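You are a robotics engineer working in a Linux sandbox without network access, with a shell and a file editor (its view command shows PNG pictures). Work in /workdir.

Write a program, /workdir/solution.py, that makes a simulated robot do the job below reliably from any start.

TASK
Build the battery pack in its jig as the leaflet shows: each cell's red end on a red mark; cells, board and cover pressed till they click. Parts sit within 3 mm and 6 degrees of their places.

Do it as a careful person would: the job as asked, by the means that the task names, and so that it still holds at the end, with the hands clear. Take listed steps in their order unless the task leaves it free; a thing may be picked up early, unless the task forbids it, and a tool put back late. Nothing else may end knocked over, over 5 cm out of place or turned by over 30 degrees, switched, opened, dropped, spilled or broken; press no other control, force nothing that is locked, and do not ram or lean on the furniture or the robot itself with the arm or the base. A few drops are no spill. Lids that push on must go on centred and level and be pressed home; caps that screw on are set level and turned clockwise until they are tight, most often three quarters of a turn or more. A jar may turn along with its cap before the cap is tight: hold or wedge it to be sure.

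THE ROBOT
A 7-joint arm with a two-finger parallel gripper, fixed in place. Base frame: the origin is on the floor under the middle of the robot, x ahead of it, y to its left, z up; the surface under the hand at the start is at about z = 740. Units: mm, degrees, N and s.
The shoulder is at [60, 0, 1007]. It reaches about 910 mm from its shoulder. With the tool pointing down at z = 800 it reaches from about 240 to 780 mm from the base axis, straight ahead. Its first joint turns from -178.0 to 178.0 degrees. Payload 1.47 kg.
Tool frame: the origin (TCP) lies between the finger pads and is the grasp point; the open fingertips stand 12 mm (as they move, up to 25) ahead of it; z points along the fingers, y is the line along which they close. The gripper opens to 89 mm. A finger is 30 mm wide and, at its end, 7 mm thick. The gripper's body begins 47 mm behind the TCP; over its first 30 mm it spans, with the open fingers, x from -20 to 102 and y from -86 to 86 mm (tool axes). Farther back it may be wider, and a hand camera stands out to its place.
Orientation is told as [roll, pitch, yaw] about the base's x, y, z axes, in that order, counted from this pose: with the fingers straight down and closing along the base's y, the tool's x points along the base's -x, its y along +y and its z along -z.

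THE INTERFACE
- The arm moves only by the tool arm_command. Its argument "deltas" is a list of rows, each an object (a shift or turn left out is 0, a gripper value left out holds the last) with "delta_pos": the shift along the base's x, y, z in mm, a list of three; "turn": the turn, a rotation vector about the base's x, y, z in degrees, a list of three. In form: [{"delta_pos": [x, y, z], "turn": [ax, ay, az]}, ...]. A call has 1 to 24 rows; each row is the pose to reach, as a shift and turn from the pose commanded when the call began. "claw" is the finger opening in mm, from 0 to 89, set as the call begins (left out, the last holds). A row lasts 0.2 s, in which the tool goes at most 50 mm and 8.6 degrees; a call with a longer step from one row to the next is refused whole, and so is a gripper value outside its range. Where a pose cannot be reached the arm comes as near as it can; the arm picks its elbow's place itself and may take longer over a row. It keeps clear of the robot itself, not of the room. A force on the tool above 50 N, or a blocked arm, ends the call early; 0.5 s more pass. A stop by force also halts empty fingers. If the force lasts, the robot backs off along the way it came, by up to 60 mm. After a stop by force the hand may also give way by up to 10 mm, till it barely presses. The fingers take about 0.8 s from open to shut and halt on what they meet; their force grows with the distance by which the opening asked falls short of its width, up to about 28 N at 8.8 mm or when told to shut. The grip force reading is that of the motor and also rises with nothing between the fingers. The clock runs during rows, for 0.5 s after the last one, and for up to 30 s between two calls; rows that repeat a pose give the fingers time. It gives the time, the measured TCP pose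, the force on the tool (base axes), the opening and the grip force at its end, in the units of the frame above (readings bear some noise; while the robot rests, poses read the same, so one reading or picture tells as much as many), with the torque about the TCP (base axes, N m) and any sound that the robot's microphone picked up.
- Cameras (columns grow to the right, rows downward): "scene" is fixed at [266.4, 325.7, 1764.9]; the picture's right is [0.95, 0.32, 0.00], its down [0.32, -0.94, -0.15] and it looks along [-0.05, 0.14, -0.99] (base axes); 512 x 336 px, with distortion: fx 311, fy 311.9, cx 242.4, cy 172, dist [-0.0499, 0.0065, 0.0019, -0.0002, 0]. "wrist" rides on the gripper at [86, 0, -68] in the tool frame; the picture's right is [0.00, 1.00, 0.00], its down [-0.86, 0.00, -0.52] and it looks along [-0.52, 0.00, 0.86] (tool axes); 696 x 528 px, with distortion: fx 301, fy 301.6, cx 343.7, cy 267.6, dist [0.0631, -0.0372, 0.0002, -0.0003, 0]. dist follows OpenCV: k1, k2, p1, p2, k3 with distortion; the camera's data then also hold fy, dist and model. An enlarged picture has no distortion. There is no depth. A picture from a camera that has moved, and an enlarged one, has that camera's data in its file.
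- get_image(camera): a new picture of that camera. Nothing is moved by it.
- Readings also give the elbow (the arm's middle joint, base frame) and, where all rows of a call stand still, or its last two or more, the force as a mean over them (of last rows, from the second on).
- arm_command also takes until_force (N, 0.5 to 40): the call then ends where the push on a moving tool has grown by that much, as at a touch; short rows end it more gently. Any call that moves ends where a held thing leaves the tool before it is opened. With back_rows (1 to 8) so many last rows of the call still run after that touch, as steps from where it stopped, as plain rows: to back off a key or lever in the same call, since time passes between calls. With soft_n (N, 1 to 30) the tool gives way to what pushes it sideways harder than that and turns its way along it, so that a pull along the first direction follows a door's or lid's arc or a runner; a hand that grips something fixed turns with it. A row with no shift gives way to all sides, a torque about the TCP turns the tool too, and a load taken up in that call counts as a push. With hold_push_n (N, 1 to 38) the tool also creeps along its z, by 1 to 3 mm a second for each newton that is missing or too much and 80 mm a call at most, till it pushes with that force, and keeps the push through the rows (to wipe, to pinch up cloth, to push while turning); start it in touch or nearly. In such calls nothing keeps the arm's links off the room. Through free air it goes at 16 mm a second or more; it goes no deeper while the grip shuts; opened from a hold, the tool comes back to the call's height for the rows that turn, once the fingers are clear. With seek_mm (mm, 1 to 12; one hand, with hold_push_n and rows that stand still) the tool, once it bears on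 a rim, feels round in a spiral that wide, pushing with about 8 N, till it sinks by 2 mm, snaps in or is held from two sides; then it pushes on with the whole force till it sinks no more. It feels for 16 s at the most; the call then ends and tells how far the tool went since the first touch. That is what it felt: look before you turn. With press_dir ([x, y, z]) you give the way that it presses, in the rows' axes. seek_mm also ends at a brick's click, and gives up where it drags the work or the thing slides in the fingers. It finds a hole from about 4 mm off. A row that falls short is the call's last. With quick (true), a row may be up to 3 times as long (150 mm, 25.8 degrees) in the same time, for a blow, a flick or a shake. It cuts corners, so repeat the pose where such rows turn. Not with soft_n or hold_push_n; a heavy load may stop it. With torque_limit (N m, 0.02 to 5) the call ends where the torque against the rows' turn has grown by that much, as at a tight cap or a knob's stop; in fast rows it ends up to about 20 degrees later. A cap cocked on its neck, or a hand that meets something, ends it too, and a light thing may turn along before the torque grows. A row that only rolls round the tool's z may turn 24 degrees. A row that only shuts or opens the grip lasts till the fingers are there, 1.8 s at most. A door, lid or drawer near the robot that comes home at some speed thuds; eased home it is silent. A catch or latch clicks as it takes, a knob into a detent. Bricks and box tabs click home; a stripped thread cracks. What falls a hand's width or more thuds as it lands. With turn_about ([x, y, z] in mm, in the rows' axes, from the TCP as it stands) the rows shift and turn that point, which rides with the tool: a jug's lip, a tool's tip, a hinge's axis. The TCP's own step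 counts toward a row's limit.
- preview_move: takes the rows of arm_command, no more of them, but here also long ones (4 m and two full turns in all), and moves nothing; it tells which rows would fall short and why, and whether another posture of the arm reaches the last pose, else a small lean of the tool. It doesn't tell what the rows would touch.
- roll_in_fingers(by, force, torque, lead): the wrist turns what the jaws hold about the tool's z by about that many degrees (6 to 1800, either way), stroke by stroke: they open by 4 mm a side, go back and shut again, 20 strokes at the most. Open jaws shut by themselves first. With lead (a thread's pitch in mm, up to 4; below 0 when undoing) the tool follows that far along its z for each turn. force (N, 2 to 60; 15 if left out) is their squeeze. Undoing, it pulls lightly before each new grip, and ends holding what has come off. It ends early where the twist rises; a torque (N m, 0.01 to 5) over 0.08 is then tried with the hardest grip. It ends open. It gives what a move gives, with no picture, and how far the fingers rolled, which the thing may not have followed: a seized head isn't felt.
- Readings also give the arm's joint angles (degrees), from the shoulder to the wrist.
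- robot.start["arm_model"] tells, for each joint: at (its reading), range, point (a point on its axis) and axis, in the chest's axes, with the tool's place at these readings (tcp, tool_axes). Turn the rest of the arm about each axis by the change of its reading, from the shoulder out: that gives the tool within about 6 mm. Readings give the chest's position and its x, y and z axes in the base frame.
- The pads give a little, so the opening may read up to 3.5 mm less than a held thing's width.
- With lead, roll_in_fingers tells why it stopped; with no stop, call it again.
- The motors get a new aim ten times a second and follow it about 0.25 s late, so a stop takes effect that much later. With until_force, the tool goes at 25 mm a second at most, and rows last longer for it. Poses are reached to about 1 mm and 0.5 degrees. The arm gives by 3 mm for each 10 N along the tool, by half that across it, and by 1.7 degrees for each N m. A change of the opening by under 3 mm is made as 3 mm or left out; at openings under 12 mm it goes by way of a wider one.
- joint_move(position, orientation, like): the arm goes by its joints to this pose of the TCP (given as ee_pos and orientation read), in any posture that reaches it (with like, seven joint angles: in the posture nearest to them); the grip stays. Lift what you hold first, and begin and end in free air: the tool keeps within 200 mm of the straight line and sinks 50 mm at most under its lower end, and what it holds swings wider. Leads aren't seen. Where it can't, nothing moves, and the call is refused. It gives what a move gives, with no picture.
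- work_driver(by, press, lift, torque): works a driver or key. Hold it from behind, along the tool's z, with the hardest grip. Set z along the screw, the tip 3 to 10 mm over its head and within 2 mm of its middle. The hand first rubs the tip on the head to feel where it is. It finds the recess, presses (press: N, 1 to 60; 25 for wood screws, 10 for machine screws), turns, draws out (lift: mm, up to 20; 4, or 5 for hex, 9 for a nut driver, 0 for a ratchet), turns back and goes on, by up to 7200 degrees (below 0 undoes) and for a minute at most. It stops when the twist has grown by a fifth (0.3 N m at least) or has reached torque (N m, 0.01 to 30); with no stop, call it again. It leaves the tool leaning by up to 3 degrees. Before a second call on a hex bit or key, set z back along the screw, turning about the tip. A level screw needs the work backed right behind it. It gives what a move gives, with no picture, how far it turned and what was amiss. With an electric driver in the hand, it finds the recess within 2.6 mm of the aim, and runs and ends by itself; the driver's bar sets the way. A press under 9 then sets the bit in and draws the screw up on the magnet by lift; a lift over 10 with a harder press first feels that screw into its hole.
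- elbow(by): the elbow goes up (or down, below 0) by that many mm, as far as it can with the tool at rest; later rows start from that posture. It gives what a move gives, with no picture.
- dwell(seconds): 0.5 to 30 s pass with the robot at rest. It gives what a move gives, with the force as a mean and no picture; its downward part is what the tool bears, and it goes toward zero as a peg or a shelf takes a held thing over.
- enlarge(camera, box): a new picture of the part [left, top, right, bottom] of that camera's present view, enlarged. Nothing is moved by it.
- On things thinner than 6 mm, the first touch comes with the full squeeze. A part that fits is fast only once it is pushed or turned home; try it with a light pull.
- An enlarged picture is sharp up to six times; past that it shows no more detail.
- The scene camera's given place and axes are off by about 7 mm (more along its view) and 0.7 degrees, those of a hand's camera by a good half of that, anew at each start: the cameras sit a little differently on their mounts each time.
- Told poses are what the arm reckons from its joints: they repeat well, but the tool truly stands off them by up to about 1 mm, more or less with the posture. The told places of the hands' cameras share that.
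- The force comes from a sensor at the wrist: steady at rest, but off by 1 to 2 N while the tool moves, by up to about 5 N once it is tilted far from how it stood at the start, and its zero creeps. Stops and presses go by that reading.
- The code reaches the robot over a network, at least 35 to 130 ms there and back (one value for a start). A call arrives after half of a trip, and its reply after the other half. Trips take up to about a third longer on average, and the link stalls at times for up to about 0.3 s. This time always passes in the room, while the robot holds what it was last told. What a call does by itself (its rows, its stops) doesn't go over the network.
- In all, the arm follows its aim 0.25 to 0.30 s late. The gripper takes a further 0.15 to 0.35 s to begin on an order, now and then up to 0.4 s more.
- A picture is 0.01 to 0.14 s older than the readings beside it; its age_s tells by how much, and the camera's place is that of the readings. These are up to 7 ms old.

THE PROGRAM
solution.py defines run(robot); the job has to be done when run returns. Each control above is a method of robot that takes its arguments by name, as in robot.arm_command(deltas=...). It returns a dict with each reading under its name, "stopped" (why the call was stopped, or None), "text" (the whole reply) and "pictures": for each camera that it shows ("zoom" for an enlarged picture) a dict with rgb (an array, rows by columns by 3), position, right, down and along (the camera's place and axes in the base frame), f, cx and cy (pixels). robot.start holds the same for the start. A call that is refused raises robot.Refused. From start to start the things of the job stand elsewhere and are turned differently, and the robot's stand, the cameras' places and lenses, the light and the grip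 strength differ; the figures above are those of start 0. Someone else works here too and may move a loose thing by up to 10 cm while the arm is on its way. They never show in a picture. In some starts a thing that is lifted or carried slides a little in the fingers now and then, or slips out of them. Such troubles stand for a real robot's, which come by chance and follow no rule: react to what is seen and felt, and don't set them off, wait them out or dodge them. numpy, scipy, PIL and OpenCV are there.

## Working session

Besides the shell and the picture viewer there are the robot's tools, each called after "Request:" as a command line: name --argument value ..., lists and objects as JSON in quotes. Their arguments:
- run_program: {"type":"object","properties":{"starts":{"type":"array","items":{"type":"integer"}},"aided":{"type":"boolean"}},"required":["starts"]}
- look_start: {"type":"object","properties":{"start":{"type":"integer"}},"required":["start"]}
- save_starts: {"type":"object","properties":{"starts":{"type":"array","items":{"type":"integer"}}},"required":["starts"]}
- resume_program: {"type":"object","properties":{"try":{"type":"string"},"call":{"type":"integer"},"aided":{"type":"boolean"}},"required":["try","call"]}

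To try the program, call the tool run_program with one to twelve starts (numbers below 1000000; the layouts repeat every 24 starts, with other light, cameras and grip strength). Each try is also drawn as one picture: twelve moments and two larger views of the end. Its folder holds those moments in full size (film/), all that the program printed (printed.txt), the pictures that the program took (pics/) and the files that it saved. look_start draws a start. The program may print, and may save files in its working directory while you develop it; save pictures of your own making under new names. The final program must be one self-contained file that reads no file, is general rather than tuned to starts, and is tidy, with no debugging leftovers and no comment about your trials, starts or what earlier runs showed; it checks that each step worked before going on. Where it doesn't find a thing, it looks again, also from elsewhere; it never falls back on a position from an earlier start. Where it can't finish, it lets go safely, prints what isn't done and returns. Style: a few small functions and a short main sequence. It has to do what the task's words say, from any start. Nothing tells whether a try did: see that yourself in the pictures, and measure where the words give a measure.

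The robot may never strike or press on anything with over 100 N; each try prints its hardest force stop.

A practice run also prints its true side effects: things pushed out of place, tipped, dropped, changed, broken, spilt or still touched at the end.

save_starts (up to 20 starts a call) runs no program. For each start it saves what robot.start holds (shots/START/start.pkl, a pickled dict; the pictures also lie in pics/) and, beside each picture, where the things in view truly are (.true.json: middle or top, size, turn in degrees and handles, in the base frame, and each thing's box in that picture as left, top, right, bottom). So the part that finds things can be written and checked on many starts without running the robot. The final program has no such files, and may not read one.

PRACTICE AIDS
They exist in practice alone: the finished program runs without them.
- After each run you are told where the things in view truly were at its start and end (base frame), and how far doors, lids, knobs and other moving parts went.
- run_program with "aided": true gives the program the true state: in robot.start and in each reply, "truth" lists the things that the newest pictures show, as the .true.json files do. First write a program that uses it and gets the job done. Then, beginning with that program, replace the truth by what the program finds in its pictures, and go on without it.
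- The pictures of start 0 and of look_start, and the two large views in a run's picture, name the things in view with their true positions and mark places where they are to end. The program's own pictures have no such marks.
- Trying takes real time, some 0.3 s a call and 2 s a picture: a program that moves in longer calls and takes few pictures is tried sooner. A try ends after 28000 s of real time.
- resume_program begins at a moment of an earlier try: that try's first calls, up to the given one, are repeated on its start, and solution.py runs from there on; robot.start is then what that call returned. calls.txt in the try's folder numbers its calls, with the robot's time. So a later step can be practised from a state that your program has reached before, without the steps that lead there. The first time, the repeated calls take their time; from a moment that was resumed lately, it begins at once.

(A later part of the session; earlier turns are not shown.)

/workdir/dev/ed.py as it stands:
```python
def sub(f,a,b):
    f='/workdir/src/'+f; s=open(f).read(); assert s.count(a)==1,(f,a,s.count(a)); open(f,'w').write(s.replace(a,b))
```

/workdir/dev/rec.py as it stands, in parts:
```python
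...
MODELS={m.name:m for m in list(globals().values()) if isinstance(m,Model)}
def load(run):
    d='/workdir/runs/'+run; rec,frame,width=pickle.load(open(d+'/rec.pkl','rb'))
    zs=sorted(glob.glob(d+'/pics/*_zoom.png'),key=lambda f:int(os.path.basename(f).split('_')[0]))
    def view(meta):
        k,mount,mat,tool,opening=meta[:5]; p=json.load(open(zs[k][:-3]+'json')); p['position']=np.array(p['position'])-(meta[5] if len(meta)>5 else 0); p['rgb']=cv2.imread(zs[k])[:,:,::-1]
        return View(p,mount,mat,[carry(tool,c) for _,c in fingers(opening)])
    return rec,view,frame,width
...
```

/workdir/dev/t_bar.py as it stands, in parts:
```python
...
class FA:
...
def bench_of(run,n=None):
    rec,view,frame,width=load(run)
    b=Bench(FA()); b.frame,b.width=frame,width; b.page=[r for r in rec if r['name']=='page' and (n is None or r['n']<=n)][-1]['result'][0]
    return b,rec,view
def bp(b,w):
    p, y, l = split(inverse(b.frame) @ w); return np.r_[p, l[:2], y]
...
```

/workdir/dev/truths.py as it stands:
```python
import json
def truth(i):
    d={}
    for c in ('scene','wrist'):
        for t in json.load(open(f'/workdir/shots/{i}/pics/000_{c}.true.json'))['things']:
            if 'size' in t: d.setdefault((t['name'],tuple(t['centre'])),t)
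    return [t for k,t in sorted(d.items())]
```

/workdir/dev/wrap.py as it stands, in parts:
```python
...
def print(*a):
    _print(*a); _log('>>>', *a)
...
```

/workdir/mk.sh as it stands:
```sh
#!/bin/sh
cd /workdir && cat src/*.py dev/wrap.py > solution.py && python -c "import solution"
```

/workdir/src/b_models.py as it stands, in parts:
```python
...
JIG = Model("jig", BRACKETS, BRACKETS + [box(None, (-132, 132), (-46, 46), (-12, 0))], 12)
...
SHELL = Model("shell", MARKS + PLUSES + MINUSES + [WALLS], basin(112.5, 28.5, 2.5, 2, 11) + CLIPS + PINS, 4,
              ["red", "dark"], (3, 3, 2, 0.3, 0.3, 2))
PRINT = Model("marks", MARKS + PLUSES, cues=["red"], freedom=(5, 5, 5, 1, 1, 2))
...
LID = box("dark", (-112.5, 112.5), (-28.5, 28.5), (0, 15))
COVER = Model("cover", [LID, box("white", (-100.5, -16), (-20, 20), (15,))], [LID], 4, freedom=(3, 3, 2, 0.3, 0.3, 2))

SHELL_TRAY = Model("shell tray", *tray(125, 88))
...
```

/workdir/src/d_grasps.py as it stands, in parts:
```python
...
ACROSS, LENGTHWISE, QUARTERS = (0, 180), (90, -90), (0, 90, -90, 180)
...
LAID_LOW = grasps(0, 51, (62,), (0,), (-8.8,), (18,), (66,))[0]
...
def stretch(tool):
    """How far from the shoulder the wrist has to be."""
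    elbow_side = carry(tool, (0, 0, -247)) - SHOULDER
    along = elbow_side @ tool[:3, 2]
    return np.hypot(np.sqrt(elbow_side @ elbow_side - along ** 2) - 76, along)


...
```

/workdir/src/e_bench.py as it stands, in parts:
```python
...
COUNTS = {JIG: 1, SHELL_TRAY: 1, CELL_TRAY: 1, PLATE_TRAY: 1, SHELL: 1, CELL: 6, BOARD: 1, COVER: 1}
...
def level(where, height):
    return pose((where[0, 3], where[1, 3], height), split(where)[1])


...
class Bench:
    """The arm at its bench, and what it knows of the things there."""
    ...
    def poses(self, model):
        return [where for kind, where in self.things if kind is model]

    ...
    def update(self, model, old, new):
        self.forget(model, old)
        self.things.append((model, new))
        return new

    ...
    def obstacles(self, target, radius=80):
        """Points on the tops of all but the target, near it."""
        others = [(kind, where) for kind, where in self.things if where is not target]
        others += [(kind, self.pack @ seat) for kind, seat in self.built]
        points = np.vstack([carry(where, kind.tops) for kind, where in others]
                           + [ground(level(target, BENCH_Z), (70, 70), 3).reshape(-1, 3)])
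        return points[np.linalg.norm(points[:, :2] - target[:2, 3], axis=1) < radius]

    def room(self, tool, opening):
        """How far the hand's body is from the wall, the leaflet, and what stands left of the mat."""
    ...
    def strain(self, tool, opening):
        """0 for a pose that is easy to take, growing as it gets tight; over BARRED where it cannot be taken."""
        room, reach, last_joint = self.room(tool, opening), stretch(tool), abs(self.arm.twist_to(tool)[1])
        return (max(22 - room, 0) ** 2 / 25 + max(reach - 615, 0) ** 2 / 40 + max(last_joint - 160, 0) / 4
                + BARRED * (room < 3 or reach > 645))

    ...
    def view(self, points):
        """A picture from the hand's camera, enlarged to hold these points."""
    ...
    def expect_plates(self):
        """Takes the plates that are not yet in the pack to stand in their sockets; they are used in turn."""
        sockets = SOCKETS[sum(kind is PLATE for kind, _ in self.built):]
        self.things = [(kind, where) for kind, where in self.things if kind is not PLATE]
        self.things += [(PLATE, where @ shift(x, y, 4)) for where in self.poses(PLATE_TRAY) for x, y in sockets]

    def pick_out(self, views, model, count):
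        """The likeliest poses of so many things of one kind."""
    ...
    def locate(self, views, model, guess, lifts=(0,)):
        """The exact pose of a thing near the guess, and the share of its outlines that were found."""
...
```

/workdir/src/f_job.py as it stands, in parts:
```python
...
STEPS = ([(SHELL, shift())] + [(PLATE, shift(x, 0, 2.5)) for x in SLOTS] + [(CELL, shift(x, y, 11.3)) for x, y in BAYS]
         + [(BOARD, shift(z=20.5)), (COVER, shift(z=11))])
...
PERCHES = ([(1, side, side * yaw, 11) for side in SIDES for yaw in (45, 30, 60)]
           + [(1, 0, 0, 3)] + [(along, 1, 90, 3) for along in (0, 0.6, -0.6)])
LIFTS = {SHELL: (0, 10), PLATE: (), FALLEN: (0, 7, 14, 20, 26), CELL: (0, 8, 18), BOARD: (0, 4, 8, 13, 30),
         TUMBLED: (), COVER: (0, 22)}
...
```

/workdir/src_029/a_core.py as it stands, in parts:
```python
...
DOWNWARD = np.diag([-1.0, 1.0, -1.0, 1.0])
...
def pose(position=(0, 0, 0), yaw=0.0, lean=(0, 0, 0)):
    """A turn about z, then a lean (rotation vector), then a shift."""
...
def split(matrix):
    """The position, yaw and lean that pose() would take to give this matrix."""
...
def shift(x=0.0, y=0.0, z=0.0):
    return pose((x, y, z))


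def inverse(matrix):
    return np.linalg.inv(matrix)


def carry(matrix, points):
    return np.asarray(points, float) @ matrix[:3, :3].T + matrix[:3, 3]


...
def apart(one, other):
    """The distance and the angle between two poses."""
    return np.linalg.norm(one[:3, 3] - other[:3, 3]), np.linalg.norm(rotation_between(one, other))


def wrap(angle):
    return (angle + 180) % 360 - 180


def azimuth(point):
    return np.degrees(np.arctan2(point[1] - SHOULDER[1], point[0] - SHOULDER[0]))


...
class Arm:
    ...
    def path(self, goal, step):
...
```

View /workdir/runs/034_start56/film.png

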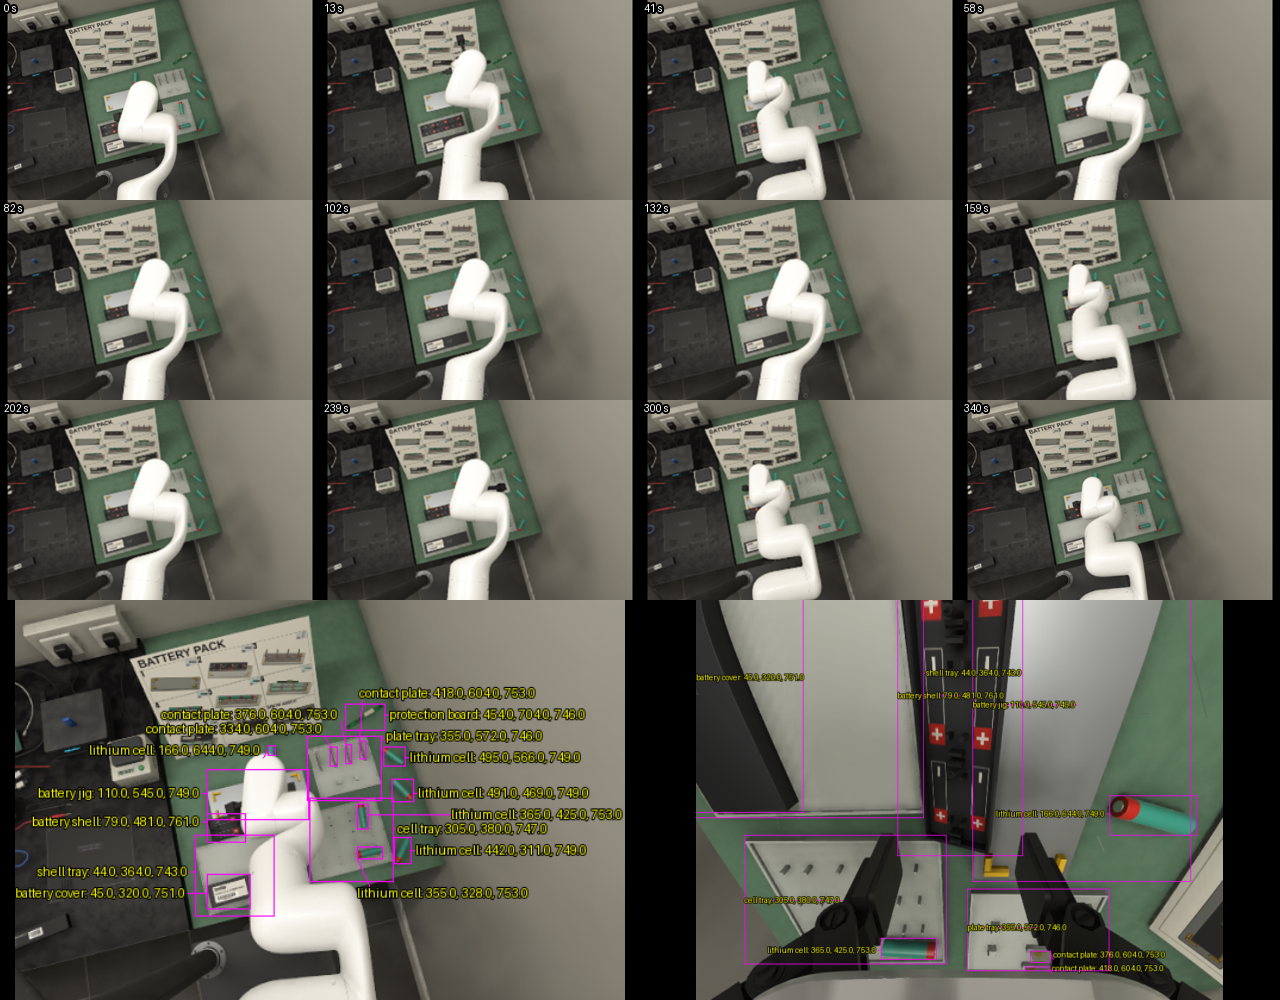

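```bash
cd /workdir/dev; cat t_bar.py | head -40; cat t_lay2.py; cat ../mkd.sh; cat drop*.py 2>/dev/null; grep "was blocked" ../runs/034_start51/log.txt | head -1; python - <<'E'
import pickle,glob
s=pickle.load(open('/workdir/shots/0/start.pkl','rb'))
import pprint; pprint.pprint(s['arm_model'],width=200)
E
```

```text
from rec import *
class FA:
    def twist_to(s,t): return 0,0
def bench_of(run,n=None):
    rec,view,frame,width=load(run)
    b=Bench(FA()); b.frame,b.width=frame,width; b.page=[r for r in rec if r['name']=='page' and (n is None or r['n']<=n)][-1]['result'][0]
    return b,rec,view
def bp(b,w):
    p, y, l = split(inverse(b.frame) @ w); return np.r_[p, l[:2], y]
if __name__=='__main__':
    np.set_printoptions(precision=1,suppress=True,linewidth=200)
    b,rec,view=bench_of('029_start28')
    print('page',bp(b,b.page),'base',carry(inverse(b.frame),(0,0,740)), b.width)
    tray=b.frame@pose((-134,345,0),-22)
    for x,y in SOCKETS:
        w=tray@shift(x,y,4); print(bp(b,w), w[:3,3], np.linalg.norm(w[:2,3]))
        for g in GRASPS[PLATE]:
            if g.low==7.5:
                t=w@g.tool; print('   ',split(g.tool@DOWNWARD)[1:], [(round(b.room(backed(t,k),62)),round(stretch(backed(t,k)))) for k in (0,45,100)])
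from t_bar import *
from truths import truth
from multiprocessing import Pool
np.set_printoptions(precision=0,suppress=True,linewidth=200)
def job(k):
    ds=sorted(glob.glob('/workdir/runs/02[2-9]_start%d'%k)+glob.glob('/workdir/runs/02[2-9]_start%d'%(k+24)))
    d=[d for d in ds if os.path.exists(d+'/rec.pkl')][-1]
    rec,frame,width=pickle.load(open(d+'/rec.pkl','rb'))
    b=Bench(FA()); b.frame,b.width=frame,width
    b.page=[r for r in rec if r['name']=='page'][1]['result'][0]
    n=[r['n'] for r in rec if r['name']=='page'][1]
    for m,c in COUNTS.items():
        ch=[]
        for r in sorted([r for r in rec if r['n']==n and r['name']==m.name],key=lambda r:-r['result'][1]):
            if all(apart(r['result'][0],o)[0]>14 for o in ch): ch.append(r['result'][0])
        b.things+=[(m,w) for w in ch[:c]]
    b.expect_plates(); out=[]
    for m in (PLATE,BOARD,CELL):
        for w in b.poses(m):
            c,g=plan(b,m,w,shift(z=11),[])
            if c>12:
                t=w@g.tool if g else None
                out.append('%s %.0f'%(m.name[:7],c)+('' if g is None else ' [%s s%.0f r%.0f%s]'%(split(g.tool@DOWNWARD)[2][:2],stretch(t),b.room(t,g.opening),'' if g.direct else ' st')))
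    return k,out
with Pool(8) as p:
    for k,o in p.map(job,range(24)): print(k,*o,sep=' | ')
#!/bin/sh
# usage: mkd.sh what when nsteps seed
cd /workdir && cat src/*.py dev/wrap.py dev/drop2.py > solution.py && echo "WHAT, WHEN, SEED = '$1', $2, $4; STEPS = STEPS[:$3]" >> solution.py && python -c "import solution"

# ============ drop experiment
def run(robot):
    global _F
    _F = open('log.txt', 'w')
    bench = Bench(Arm(robot)); arm = bench.arm; out = dict(views=[], drops=[])
    rng = np.random.default_rng(int(abs(robot.start['ee_pos'][0] * 100)))
    def shot(tag, v):
        out['views'].append((tag, v.meta, [t for t in arm.robot.get_image(camera='scene')['truth'] if 0] ))
    def truth():
        r = arm.robot.get_image(camera='wrist'); return [t for t in r['truth'] if t['name'] == 'contact plate']
    prepare(bench); build(bench, *STEPS[0]); bench.inspect()
    for k, frac in enumerate((1, 0, rng.uniform(.3, .9), 0)):
        try:
            model, seat = STEPS[1 + (k + int(rng.integers(0, 4))) % 4]
            where, grasp = choose(bench, model, seat, [])
            where, grasp, hold = take(bench, model, where, grasp, seat, [])
            bench.mistaken.append((model, where))
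            place = min(places(bench, model, seat), key=lambda at: bench.strain(at @ inverse(hold), 60))
            if frac == 0:
                arm.move(raised(arm.aim, CARRY_Z - 5), 15)
                arm.follow([raised(arm.aim, CARRY_Z + 4 * j) for j in range(4)], claw=62)
            else:
                arm.move(raised(arm.aim, CARRY_Z), 15)
                P = arm.path(raised(place @ inverse(hold), CARRY_Z), 30); n = int(len(P) * frac)
                arm.follow(P[:max(n - 2, 1)]); arm.follow(P[max(n - 2, 1):n + 2] or [arm.aim], claw=62)
            arm.robot.dwell(seconds=1.5)
        except Trouble as e: print('T', e)
    for _ in range(3):
        for v in bench.overviews(): out['views'].append(('over', v.meta))
        T = truth()
    out['truth'] = T
    bench.inspect(); out['views'].append(('inspect', (_B['k'], bench.mount, bench.mat, arm.tool, arm.opening)))
    for i, t in enumerate(T):
        c = np.array(t['centre']); _log('TRUE', np.round(carry(inverse(bench.frame), c)), 'pack', np.round(carry(inverse(bench.pack), c)), 'tray', np.round(carry(inverse(bench.poses(PLATE_TRAY)[0]), c)), t['yaw'], t['tilt'], t['size'], t['foot_top_z'])
        if t['tilt'] < 10 and abs(c[2] - 753) < 1: continue
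        for h, yaw in ((130, 0), (130, 180), (75, 0), (75, 90), (75, 180), (75, 270)):
            look = pose(c + [0, 0, h], split(bench.frame)[1] + yaw) @ DOWNWARD
            if bench.strain(look, 62) < 1:
                try:
                    bench.travel(look, claw=62)
                    out['views'].append((i, bench.view(carry(shift(*c), box(None, span(0, 50), span(0, 50), (0,))[1])).meta))
                except Trouble as e: print('T', e)
    out.update(frame=bench.frame, width=bench.width, pack=bench.pack, things=[(m.name, w) for m, w in bench.things])
    _pickle.dump(out, open('drop.pkl', 'wb'))

# ============ recovery practice: let go of plates on the way, stop after the plates
_insert = insert
_rng = None
def insert(bench, seat):
    global _rng
    arm, load = bench.arm, bench.load
    if _rng is None: _rng = np.random.default_rng(int(abs(arm.robot.r.start['ee_pos'][0] * 100) + abs(arm.robot.r.start['force'][0]*100)) + SEED)
    key = len(bench.built)
    if load.model.name == WHAT and key in WHEN and key not in _B.setdefault('dropped', []):
        _B['dropped'].append(key)
        place = min(places(bench, load.model, seat), key=lambda at: bench.strain(at @ inverse(load.hold), 60))
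        arm.move(raised(arm.aim, CARRY_Z), 15)
        P = arm.path(raised(place @ inverse(load.hold), CARRY_Z), 20); frac = min(_rng.uniform(0.05, 1.4), 1); n = int(len(P) * frac)
        w = load.grasp.width + 11
        stopped = arm.follow(P[:max(n - 3, 1)])
        if stopped: raise Trouble('natural ' + stopped)
        arm.follow(P[max(n - 3, 1):n + 1] or [arm.aim], claw=w)
        arm.robot.dwell(seconds=1.5)
        raise Trouble('TEST DROP at %.2f' % frac)
    return _insert(bench, seat)
  130 #121    HEARD/STOP None stopped in row 14: the arm was blocked (arm near the robot's body); the commanded pose is now the measured one [-0.9  0.3  0. ] [107.1, 49.0, -7.9, 65.9, 7.0, 65.6, 113.2]
{'at': [100.58, -18.43, 0.54, 128.23, 0.11, 70.17, -79.07],
 'axis': [[0.0, 0.0, 1.0], [-0.983, -0.1837, 0.0], [0.0581, -0.3107, 0.9487], [-0.9813, -0.1924, -0.003], [-0.1801, 0.9235, -0.3388], [-0.9814, -0.1918, -0.0011], [0.001, 0.0007, -1.0]],
 'point': [[60.0, 0.0, 0.0], [60.0, 0.0, 0.0], [77.0, -91.0, 278.0], [67.4, -42.2, 294.6], [0.4, 299.8, 251.4], [0.4, 299.8, 251.4], [-14.0, 374.5, 154.5]],
 'range': [[-175.0, 175.0], [-116.0, 118.0], [-175.0, 175.0], [-3.0, 181.0], [-175.0, 175.0], [-95.0, 178.0], [-175.0, 175.0]],
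 'slides': [False, False, False, False, False, False, False],
 'tcp': [-13.9, 374.6, 4.7],
 'tool_axes': [[-1.0, -0.0023, -0.001], [-0.0023, 1.0, 0.0007], [0.001, 0.0007, -1.0]]}
```

```bash
cd /workdir/dev; python - <<'E'
import pickle
J=pickle.load(open('/workdir/runs/034_start51/joints.pkl','rb'))
for j in J:
    if 114<=j[0]<=124 or 222<=j[0]<=233: print(j)
E
sed -n '117,123p' ../runs/034_start51/calls.txt | cut -c1-250; ls ../runs/034_start51
```

```text
(114, 'enlarge', None, None, None)
(115, 'preview_move', None, None, None)
(116, 'preview_move', None, None, None)
(117, 'arm_command', [92.1, 36.5, 3.9, 82.9, -3.0, 60.6, 27.9], [48.1, 216.0, 1211.1], [5.6, 626.8, 864.9])
(118, 'enlarge', None, None, None)
(119, 'preview_move', None, None, None)
(120, 'preview_move', None, None, None)
(121, 'arm_command', [107.1, 49.0, -7.9, 65.9, 7.0, 65.6, 113.2], [-8.0, 246.0, 1160.1], [-85.0, 658.0, 840.5])
(122, 'arm_command', [91.9, 1.7, -15.5, 96.5, 0.7, 82.1, 90.6], [71.8, 58.9, 1298.0], [170.8, 473.0, 1080.1])
(123, 'joint_move', [86.8, 1.4, -10.0, 96.7, 0.3, 81.9, -13.3], [72.0, 58.0, 1299.0], [169.2, 473.1, 1080.2])
(124, 'preview_move', None, None, None)
(222, 'preview_move', None, None, None)
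(223, 'arm_command', [74.9, 53.3, 23.8, 64.2, -12.2, 121.8, -143.3], [108.0, 260.1, 1144.0], [71.8, 440.7, 873.1])
(224, 'arm_command', [77.0, 68.5, 29.2, 50.2, -15.6, 132.3, -166.2], [100.0, 288.0, 1072.1], [53.4, 433.9, 834.9])
(225, 'arm_command', [77.6, 72.7, 28.7, 48.8, -17.0, 129.5, -166.8], [98.0, 292.0, 1050.2], [53.3, 434.2, 795.3])
(226, 'arm_command', [77.7, 74.3, 28.5, 49.1, -17.8, 127.1, -166.8], [97.9, 293.0, 1042.0], [53.1, 433.7, 773.3])
(227, 'arm_command', [77.7, 74.3, 28.5, 49.1, -17.8, 127.1, -166.8], [99.2, 292.8, 1042.1], [53.1, 433.7, 773.3])
(228, 'arm_command', [76.2, 67.7, 30.2, 51.8, -16.2, 131.4, -165.4], [102.8, 286.0, 1076.1], [53.3, 433.5, 835.2])
(229, 'preview_move', None, None, None)
(230, 'arm_command', [81.8, 80.9, 27.4, 23.4, -23.5, 144.1, -175.4], [78.0, 297.1, 1007.1], [92.3, 453.0, 834.9])
(231, 'arm_command', [81.7, 80.9, 27.3, 23.4, -23.5, 144.1, -175.6], [79.0, 296.8, 1006.9], [93.7, 453.4, 835.1])
(232, 'arm_command', [81.3, 80.4, 27.7, 24.5, -23.7, 143.7, -175.3], [81.1, 297.2, 1010.0], [94.8, 453.0, 835.0])
(233, 'preview_move', None, None, None)
117 130.1 s arm_command
118 130.1 s enlarge
119 130.4 s preview_move
120 130.5 s preview_move
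121 133.8 s arm_command
122 136.6 s arm_command
123 139.4 s joint_move
calls.txt
film
film.png
joints.pkl
log.txt
pics
printed.txt
rec.pkl
solution.py
```

```bash
cd /workdir/dev; cat > t_perch.py <<'E'
from t_bar import *
from multiprocessing import Pool
np.set_printoptions(precision=0,suppress=True,linewidth=200)
def layout(k):
    ds=[d for d in sorted(glob.glob('/workdir/runs/0[23][0-9]_start*')) if int(d.split('start')[1])%24==k and os.path.exists(d+'/rec.pkl') and int(d.split('/')[-1][:3])>=22]
    rec,frame,width=pickle.load(open(ds[-1]+'/rec.pkl','rb'))
    b=Bench(FA()); b.frame,b.width=frame,width
    b.page=[r for r in rec if r['name']=='page'][1]['result'][0]
    n=[r['n'] for r in rec if r['name']=='page'][1]
    for m,c in COUNTS.items():
        ch=[]
        for r in sorted([r for r in rec if r['n']==n and r['name']==m.name],key=lambda r:-r['result'][1]):
            if all(apart(r['result'][0],o)[0]>14 for o in ch): ch.append(r['result'][0])
        if m is not SHELL: b.things+=[(m,w) for w in ch[:c]]
    b.built=[STEPS[0]]; b.expect_plates()
    return b
def job(k):
    bench=layout(k); cover=bench.poses(COVER)[0]; cover2=level(cover,744); bench.update(COVER,cover,cover2); cover=cover2
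    points, options = bench.obstacles(cover, 400), []
    for end, (along, across, yaw, inward) in product(ACROSS, PERCHES):
        where = cover @ pose(yaw=end) @ pose(COVER.size * (along, across, 1), yaw) @ shift(-inward)
        tool = where @ LAID_LOW.tool
        x, y, z = carry(inverse(tool), points).T
        hit=np.any((z < 28) & (x > z / 5 - 22) & (np.abs(y) < 55 - z / 2))
        options.append((round(bench.strain(tool,62)),bp(bench,where)[[0,1,5]],bool(hit),round(stretch(tool)),round(bench.room(tool,62))))
    return k,carry(inverse(bench.frame),(0,0,740))[:2],bp(bench,cover)[[0,1,5]],options
if __name__=='__main__':
  with Pool(8) as p:
    for k,base,cov,o in p.map(job,range(24)):
        ok=[x for x in o if not x[2] and x[3]>270 and x[0]<500]
        print(k,base,cov,len(ok),[(x[0],int(x[1][2]),x[3],x[4]) for x in sorted(ok,key=lambda x:x[0])[:5]])
        if k==7:
            for x in o: print('    ',x)
E
python t_perch.py
```

```text
0 [-535. -300.] [-507.   71.    1.] 3 [(1, 90, 617, 18), (1, 90, 618, 18), (2, 90, 623, 18)]
1 [-380. -247.] [-490.   94.    2.] 3 [(1, 91, 538, 18), (1, 91, 531, 18), (1, 91, 551, 18)]
2 [-586. -249.] [-517.   88.   -6.] 4 [(1, -6, 425, 18), (1, 83, 582, 18), (1, 83, 583, 18), (1, 83, 588, 18)]
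3 [-501. -303.] [-517.   84.   -0.] 2 [(8, 89, 633, 18), (12, 89, 636, 18)]
4 [-534. -249.] [-499.   86.    0.] 3 [(1, 90, 582, 18), (1, 90, 583, 18), (1, 90, 587, 18)]
5 [-450. -300.] [-520.   95.    0.] 1 [(21, 90, 644, 18)]
6 [-486. -249.] [-518.   99.    1.] 4 [(1, 0, 394, 18), (1, 90, 600, 18), (1, 90, 595, 18), (1, 90, 611, 18)]
7 [-444. -346.] [-520.  101.   -3.] 0 []
     (1, array([-417.,   75.,  -48.]), True, 210, 18)
     (1, array([-418.,   73.,  -33.]), True, 260, 18)
     (1, array([-414.,   77.,  -63.]), True, 178, 18)
     (1, array([-414.,  116.,   42.]), True, 571, 18)
     (1, array([-416.,  119.,   27.]), True, 528, 18)
     (1, array([-412.,  115.,   57.]), True, 605, 18)
     (1, array([-411.,   95.,   -3.]), True, 402, 18)
     (1044, array([-519.,  127.,   87.]), False, 657, 18)
     (1028, array([-451.,  123.,   87.]), False, 648, 18)
     (1080, array([-586.,  130.,   87.]), False, 671, 18)
     (1510, array([-623.,  128.,  132.]), True, 699, -69)
     (1475, array([-622.,  130.,  147.]), True, 679, -75)
     (1510, array([-626.,  126.,  117.]), True, 705, -66)
     (1341, array([-626.,   86., -138.]), True, 411, -70)
     (1374, array([-624.,   84., -153.]), True, 469, -75)
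     (1317, array([-628.,   88., -123.]), True, 352, -67)
     (1374, array([-629.,  107.,  177.]), False, 593, -75)
     (1, array([-521.,   76.,  -93.]), False, 187, 18)
     (1, array([-589.,   79.,  -93.]), False, 221, 18)
     (1, array([-454.,   72.,  -93.]), True, 171, 18)
8 [-542. -248.] [-495.   72.    1.] 4 [(1, 1, 432, 18), (1, 91, 567, 18), (1, 91, 569, 18), (1, 91, 570, 18)]
9 [-441. -297.] [-523.   88.   -1.] 2 [(8, 89, 633, 18), (19, 89, 642, 18)]
10 [-599. -195.] [-532.   76.    1.] 4 [(1, 0, 442, 18), (1, 90, 462, 18), (1, 90, 473, 18), (1, 90, 458, 18)]
11 [-486. -201.] [-520.   84.   -2.] 3 [(1, 87, 471, 18), (1, 87, 470, 18), (1, 87, 480, 18)]
12 [-477. -304.] [-502.   81.    4.] 2 [(11, 94, 636, 18), (13, 94, 638, 18)]
13 [-441. -204.] [-508.   88.    5.] 4 [(1, 4, 351, 18), (1, 94, 485, 18), (1, 94, 484, 18), (1, 94, 494, 18)]
14 [-393. -255.] [-508.   80.   -0.] 2 [(1, 89, 532, 18), (1, 89, 547, 18)]
15 [-537. -303.] [-491.   91.   -3.] 4 [(1, -2, 461, 18), (15, 87, 639, 18), (15, 87, 639, 18), (23, 87, 645, 18)]
16 [-540. -246.] [-508.  106.    1.] 2 [(1, 91, 599, 18), (1, 91, 604, 18)]
17 [-492. -297.] [-482.   75.   -3.] 4 [(1, -3, 418, 18), (1, 86, 618, 18), (1, 86, 615, 18), (4, 86, 627, 18)]
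18 [-395. -195.] [-514.   90.    1.] 4 [(1, 1, 295, 18), (1, 91, 485, 18), (1, 91, 476, 18), (1, 91, 501, 18)]
19 [-542. -194.] [-502.   90.   -1.] 3 [(1, 89, 473, 18), (1, 89, 481, 18), (1, 89, 473, 18)]
20 [-495. -249.] [-513.   66.   -2.] 4 [(1, -2, 364, 18), (1, 87, 564, 18), (1, 87, 558, 18), (1, 87, 576, 18)]
21 [-495. -297.] [-510.   89.    0.] 4 [(1, 0, 429, 18), (8, 90, 632, 18), (11, 90, 636, 18), (23, 90, 645, 18)]
22 [-506. -201.] [-528.   88.    2.] 4 [(1, 1, 374, 18), (1, 91, 477, 18), (1, 91, 479, 18), (2, 91, 482, 14)]
23 [-396. -301.] [-507.   86.   -0.] 3 [(1, 89, 606, 18), (1, 89, 595, 18), (2, 89, 623, 18)]
```

```bash
cd /workdir/dev; python - <<'E'
from ed import sub
sub('b_models.py', '''["red", "dark"], (3, 3, 2, 0.3, 0.3, 2))''', '''["red", "dark"], (3, 3, 4, 10, 3, 2))''')
sub('b_models.py', '''[LID], 4, freedom=(3, 3, 2, 0.3, 0.3, 2))''', '''[LID], 4, freedom=(3, 3, 4, 10, 3, 2))''')
E
cd ..; ./mk.sh; cd dev; head -20 t_cal.py; cat > t40.py <<'E'
from t_bar import *
from multiprocessing import Pool
np.set_printoptions(precision=1,suppress=True,linewidth=200)
def job(a):
    run,name=a; b,rec,view=bench_of(run); m=MODELS[name]; out=[]
    rs=[r for r in rec if r['name']==name and r['by']=='pick_out']
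    for n in sorted({r['n'] for r in rs})[1:4]:
        r=[r for r in rs if r['n']==n][0]; b.built=[(MODELS[k],s) for k,s in r['built'] if 0]
        views=[view(v) for v in r['views']]; w=b.pick_out(views,m,1)[0]
        out.append('%s %s over #%d %s'%(run,name,n,bp(b,w)))
    rs=[r for r in rec if r['name']==name and r['by']=='<listcomp>' or r['name']==name and r['by']=='locate']
    for n in sorted({r['n'] for r in rs})[:3]:
        r=[r for r in rs if r['n']==n][0]; views=[view(v) for v in r['views']]
        b.things=[]; w,s=b.locate(views,m,r['guess'],LIFTS[m])
        out.append('%s %s close #%d %s %.2f (was %.2f)'%(run,name,n,bp(b,w),s,max(q['result'][1] for q in rs if q['n']==n)))
    return out
with Pool(8) as p:
    for o in p.map(job,[('034_start56','shell'),('034_start50','cover')]+[('034_start%d'%k,n) for k in (48,49,58,59) for n in ('shell','cover')]): print('\n'.join(o))
E
python t40.py
```

```text
import sys,time; sys.path.insert(0,'/workdir/dev')
from data import *
globals().update(source())
def toolof(r):
    T=shift(*r['ee_pos']); T[:3,:3]=Rotation.from_euler('xyz',r['orientation'],degrees=True).as_matrix(); return T@DOWNWARD
def mk(e,mount=np.eye(4),mat=MAT):
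    T=toolof(e[1]); return View(e[0],mount,mat,[carry(T,c) for _,c in fingers(e[1]["gripper_width"])])
def matof(L):
    v=View(L['over'][0]); return np.median(np.log(v.rgb+4)[v.mat_pixels()],axis=0)
def draw(v,items,reach=1):
    im=np.clip(v.rgb*1.3,0,255).astype(np.uint8); im[v.hidden>0]//=2; im[v.hidden>0,2]+=50
    for model,where in items:
        P,n,f,sc=edges(v,model,where,reach); px=v.project(carry(where,P))
        for p,q in zip(px,f):
            ok=np.isfinite(q).all() and np.linalg.norm(p-q)<2
            cv2.circle(im,tuple(np.int32(p*16)),14,(255,255,0) if ok else (255,0,255),-1,16,4)
    return im
def tr(T,name,dz=0): return [pose(np.array(t['centre'])+[0,0,dz],t['yaw']) for t in T if t['name']==name]
def err(a,b): d=inverse(b)@a; p,y,l=split(d); return np.r_[p,l[:2],y]
if __name__=='__main__':
034_start56 shell over #37 [-497.4  160.     3.6   -0.5   -0.8    1.7]
034_start56 shell over #63 [-460.3  236.5   11.    20.5   -0.5    0.4]
034_start56 shell over #95 [-461.   236.2    9.3   20.1   -0.1    0.3]
034_start56 shell close #47 [-497.2  159.9    4.1   -0.2   -0.1    1.4] 0.91 (was 0.91)
034_start56 shell close #84 [-460.9  236.2    9.4   20.2    0.1    0.1] 0.90 (was 0.44)
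034_start56 shell close #114 [-418.8  236.5   10.2   20.    -0.1 -179.9] 0.66 (was 0.37)
034_start50 cover over #37 [-516.8   87.5    3.1   -0.3    0.1   -6.4]
034_start50 cover over #220 [-516.5   88.3    3.5   -0.    -0.2   -6.1]
034_start50 cover over #450 [-501.4  125.2    6.2   -0.    -0.5   -2.2]
034_start50 cover close #434 [-515.9   88.     3.8    0.1    0.4   -6.3] 0.97 (was 0.97)
034_start50 cover close #470 [-502.2  125.2    5.5   -0.3   -0.5   -2.2] 0.99 (was 0.99)
034_start48 shell over #37 [-508.   160.     4.2   -0.3   -0.8    0.9]
034_start48 shell close #47 [-506.3  159.     4.5   -0.2    0.     0.7] 0.95 (was 0.95)
034_start48 cover over #37 [-506.9   71.5    3.3    0.5   -0.5    0.9]
034_start48 cover close #423 [-504.6   71.     4.1   -0.2    0.     0.7] 0.95 (was 0.95)
034_start49 shell over #37 [-492.6  182.     4.6   -0.8   -1.2    1.9]
034_start49 shell close #47 [-490.7  181.2    3.8   -0.4    0.1    1.5] 0.92 (was 0.92)
034_start49 cover over #37 [-490.    94.     4.5    0.1   -0.6    1.9]
034_start49 cover over #466 [-490.8   95.2    3.6   -0.3   -0.2    1.5]
034_start49 cover close #516 [-486.7   93.3    3.4   -0.4    0.3    1.5] 0.90 (was 0.90)
034_start58 shell over #37 [-532.9  164.     3.1   -0.7   -0.7    0.9]
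034_start58 shell close #47 [-532.3  163.5    4.    -0.2    0.2    0.8] 0.88 (was 0.88)
034_start58 cover over #37 [-531.6   76.3    4.5   -0.5    0.7    0.4]
034_start58 cover close #409 [-530.8   75.5    3.8   -0.1    0.4    0.8] 0.93 (was 0.93)
034_start59 shell over #37 [-516.1  171.8    2.7   -1.3   -0.5   -2.3]
034_start59 shell close #47 [-514.5  170.5    3.9   -0.1   -0.1   -2.5] 0.94 (was 0.94)
034_start59 cover over #37 [-519.9   83.4    2.6   -0.6    0.    -2.5]
034_start59 cover over #251 [-519.8   85.4    3.     0.1   -0.3   -2.3]
034_start59 cover over #383 [-520.2   84.4    2.3    0.3    0.5   -2.7]
034_start59 cover close #569 [-517.6   82.8    3.6    0.4    0.    -2.5] 0.97 (was 0.97)
```

```bash
cd /workdir/dev; cat > t_perch2.py <<'E'
from t_perch import *
def job(k):
    bench=layout(k); cover=bench.poses(COVER)[0]; cover2=level(cover,744); bench.update(COVER,cover,cover2); cover0=cover2
    points=bench.obstacles(cover0, 400); tray=bench.poses(SHELL_TRAY)[0]; res=[]
    for lane in (0,44,88):
      cover=shift(*(bench.frame[:3,1]*lane))@cover0; options=[]
      for end, (along, across, yaw, inward) in product(ACROSS, PERCHES):
        where = cover @ pose(yaw=end) @ pose(COVER.size * (along, across, 1), yaw) @ shift(-inward)
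        tool = where @ LAID_LOW.tool
        x, y, z = carry(inverse(tool), points).T
        hit=np.any((z < 26) & (x > np.interp(z,[-150,-85,-46,-44],[-51,-41,-23,-17.5])) & (np.abs(y) < 54 - z / 2))
        j7=abs(wrap(azimuth(tool[:3,3])-split(tool@DOWNWARD)[1]-180))
        if not hit and bench.strain(tool,62)<500 and stretch(tool)>240 and j7<160: options.append((int(bp(bench,where)[5]),round(stretch(tool)),round(j7)))
      res.append(options)
    return k,res
with Pool(8) as p:
    for k,r in p.map(job,range(24)): print(k,*[' '.join('%d/%d/%d'%o for o in x[:5]) or '-' for x in r],sep='  |  ')
E
python t_perch2.py
```

```text
0  |  -  |  0/481/104  |  0/514/103
1  |  1/339/96 91/551/153  |  1/370/96 91/593/156  |  -
2  |  -  |  -6/451/105  |  -36/339/72 -6/479/103
3  |  0/428/98  |  -  |  -90/250/19 -90/241/1
4  |  -  |  -  |  -
5  |  0/406/91  |  0/443/91 -89/241/26  |  0/480/91 -89/252/16 -89/274/24 -89/246/8
6  |  0/394/98 90/611/159  |  0/428/97  |  -
7  |  -3/402/89  |  -3/437/89 -93/252/28  |  -3/474/88 -93/259/18 -93/285/26 -93/249/10
8  |  1/432/111  |  1/460/109  |  -
9  |  -  |  -90/244/30  |  -90/247/19 -90/275/27
10  |  0/442/134 90/473/152  |  0/460/128 90/516/156  |  0/482/124 90/559/158
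11  |  87/480/158  |  -2/370/108  |  -
12  |  4/442/101  |  -  |  -85/241/7 -85/245/15 -85/243/2
13  |  4/351/109 94/494/158  |  4/378/107  |  -
14  |  89/547/150  |  89/589/153  |  89/631/156
15  |  -2/461/104  |  -2/492/103  |  -2/525/101 -92/244/5 -92/246/13 -92/245/4
16  |  -  |  -  |  -
17  |  -3/418/99  |  -3/450/98  |  -
18  |  1/295/95 91/485/158 91/501/147  |  1/323/94  |  -
19  |  0/417/127 89/481/159  |  0/437/122  |  -
20  |  -2/364/97 87/576/156  |  -2/395/96 87/619/158  |  -
21  |  0/429/98  |  0/463/98  |  0/498/97 -89/248/18 -89/240/1
22  |  1/374/117  |  1/398/113  |  -
23  |  89/606/158 89/623/150  |  -  |  -90/252/30
```

```bash
cd /workdir/dev; python - <<'E'
import json,glob
for f in sorted(glob.glob('/workdir/shots/[0-3]/pics/*scene.true.json')):
    T=json.load(open(f)); T=T if isinstance(T,list) else T.get('things',T)
    print([ (t['name'],t['size']) for t in T if t['name'] in('battery jig','contact plate','protection board')][:3])
E
cat > t_perch3.py <<'E'
from t_perch import *
def job(k):
    bench=layout(k); jig=level(bench.jig,752); bench.update(JIG,bench.jig,jig)
    points=bench.obstacles(jig, 400); points=points[~(np.abs(carry(inverse(jig),points)[:,:2])<(133,47)).all(1)]; options=[]
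    for end, along in product(ACROSS, (0,28,-28,55,-55)):
        where = jig @ pose(yaw=end) @ pose((along,43,0), 90)
        tool = where @ LAID_LOW.tool
        x, y, z = carry(inverse(tool), points[points[:,2]>742]).T
        gap=np.max([z-25, np.interp(z,[-150,-85,-46,-44],[-48,-38,-20,-15])-x, np.abs(y) - 52 + z / 2],axis=0).min()
        j7=abs(wrap(azimuth(tool[:3,3])-split(tool@DOWNWARD)[1]-180))
        if bench.strain(tool,62)<500: options.append((along,round(stretch(tool)),round(j7),round(gap),round(bench.room(tool,62))))
    return k,options
with Pool(8) as p:
    for k,r in p.map(job,range(24)): print(k,*['%d:s%d j%d g%d r%d'%o for o in r],sep=' | ')
E
python t_perch3.py
```

```text
[('battery jig', [264.0, 92.0, 19.0]), ('contact plate', [2.0, 51.0, 17.0]), ('protection board', [130.0, 13.0, 13.0])]
[('battery jig', [264.0, 92.0, 19.0]), ('contact plate', [2.0, 51.0, 17.0]), ('contact plate', [2.0, 51.0, 17.0])]
[('battery jig', [264.0, 92.0, 19.0]), ('contact plate', [2.0, 51.0, 17.0]), ('contact plate', [2.0, 51.0, 17.0])]
[('battery jig', [264.0, 92.0, 19.0]), ('contact plate', [2.0, 51.0, 17.0]), ('contact plate', [2.0, 51.0, 17.0])]
0 | 0:s337 j5 g13 r11 | 28:s340 j2 g13 r11 | -28:s335 j8 g-11 r11 | 55:s342 j1 g13 r11 | -55:s336 j11 g-13 r11
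1 | 0:s261 j24 g10 r11 | 28:s275 j27 g12 r11 | -28:s250 j21 g8 r11 | 55:s290 j30 g14 r11 | -55:s242 j18 g7 r11
2 | 0:s291 j12 g8 r11 | 28:s290 j8 g7 r11 | -28:s294 j15 g4 r11 | 55:s291 j5 g6 r11 | -55:s300 j18 g3 r11
3 | 0:s367 j29 g12 r11 | -28:s353 j26 g9 r11 | -55:s340 j24 g6 r11
4 | 0:s318 j17 g18 r11 | 28:s326 j20 g19 r11 | -28:s312 j14 g16 r11 | 55:s335 j22 g21 r11 | -55:s309 j11 g9 r11
5 | 0:s335 j6 g3 r11 | 28:s334 j9 g3 r11 | -28:s338 j3 g3 r11 | 55:s336 j12 g4 r11 | -55:s342 j0 g3 r11
6 | 0:s332 j20 g17 r11 | 28:s342 j23 g19 r11 | -28:s324 j17 g15 r11 | 55:s354 j26 g20 r11 | -55:s318 j15 g14 r11
7 | 0:s387 j8 g16 r11 | 28:s387 j6 g14 r11 | -28:s389 j11 g18 r11 | 55:s389 j3 g11 r11 | -55:s392 j13 g20 r11
8 | 0:s290 j6 g13 r11 | 28:s292 j3 g13 r11 | -28:s289 j9 g8 r11 | 55:s294 j1 g13 r11 | -55:s291 j12 g8 r11
9 | 0:s336 j5 g-7 r11 | 28:s335 j8 g8 r11 | -28:s339 j2 g-10 r11 | 55:s336 j11 g8 r11 | -55:s342 j1 g-10 r11
10 | 0:s265 j31 g19 r11 | 28:s250 j27 g21 r11 | -28:s283 j33 g19 r11 | 55:s237 j24 g21 r11 | -55:s301 j36 g19 r11
11 | 0:s190 j8 g9 r11 | 28:s190 j4 g9 r11 | -28:s193 j13 g8 r11 | 55:s190 j0 g8 r11 | -55:s197 j17 g5 r11
12 | 0:s342 j0 g5 r11 | 28:s338 j3 g5 r11 | -28:s339 j3 g5 r11 | 55:s335 j6 g6 r11 | -55:s336 j6 g4 r11
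13 | 0:s190 j1 g2 r11 | 28:s190 j3 g2 r11 | -28:s190 j6 g2 r11 | 55:s190 j7 g3 r11 | -55:s191 j10 g2 r11
14 | 0:s234 j6 g8 r11 | 28:s234 j9 g8 r11 | -28:s235 j2 g8 r11 | 55:s236 j13 g8 r11 | -55:s235 j2 g8 r11
15 | 0:s336 j6 g4 r11 | 28:s339 j3 g4 r11 | -28:s335 j9 g5 r11 | 55:s342 j0 g3 r11 | -55:s336 j11 g5 r11
16 | 0:s335 j23 g11 r11 | 28:s325 j20 g11 r11 | -28:s347 j25 g11 r11 | 55:s317 j17 g11 r11 | -55:s361 j28 g11 r11
17 | 0:s342 j0 g13 r11 | 28:s338 j3 g12 r11 | -28:s339 j3 g13 r11 | 55:s335 j6 g12 r11 | -55:s336 j5 g9 r11
18 | 0:s189 j6 g7 r11 | 28:s190 j10 g7 r11 | -28:s189 j1 g3 r11 | 55:s193 j14 g7 r11 | -55:s189 j3 g-2 r11
19 | 0:s196 j2 g9 r11 | 28:s196 j2 g10 r11 | -28:s196 j6 g8 r11 | 55:s196 j6 g10 r11 | -55:s197 j10 g8 r11
20 | 0:s294 j0 g16 r11 | 28:s292 j3 g15 r11 | -28:s292 j4 g6 r11 | 55:s290 j6 g15 r11 | -55:s290 j7 g6 r11
21 | 0:s345 j10 g11 r11 | 28:s348 j13 g13 r11 | -28:s344 j7 g11 r11 | 55:s352 j16 g14 r11 | -55:s346 j4 g10 r11
22 | 0:s200 j12 g10 r11 | 28:s198 j8 g10 r11 | -28:s205 j16 g4 r11 | 55:s198 j4 g10 r11 | -55:s212 j20 g4 r11
23 | 0:s291 j15 g2 r11 | 28:s297 j18 g2 r11 | -28:s287 j11 g2 r11 | 55:s305 j21 g1 r11 | -55:s286 j8 g2 r11
```

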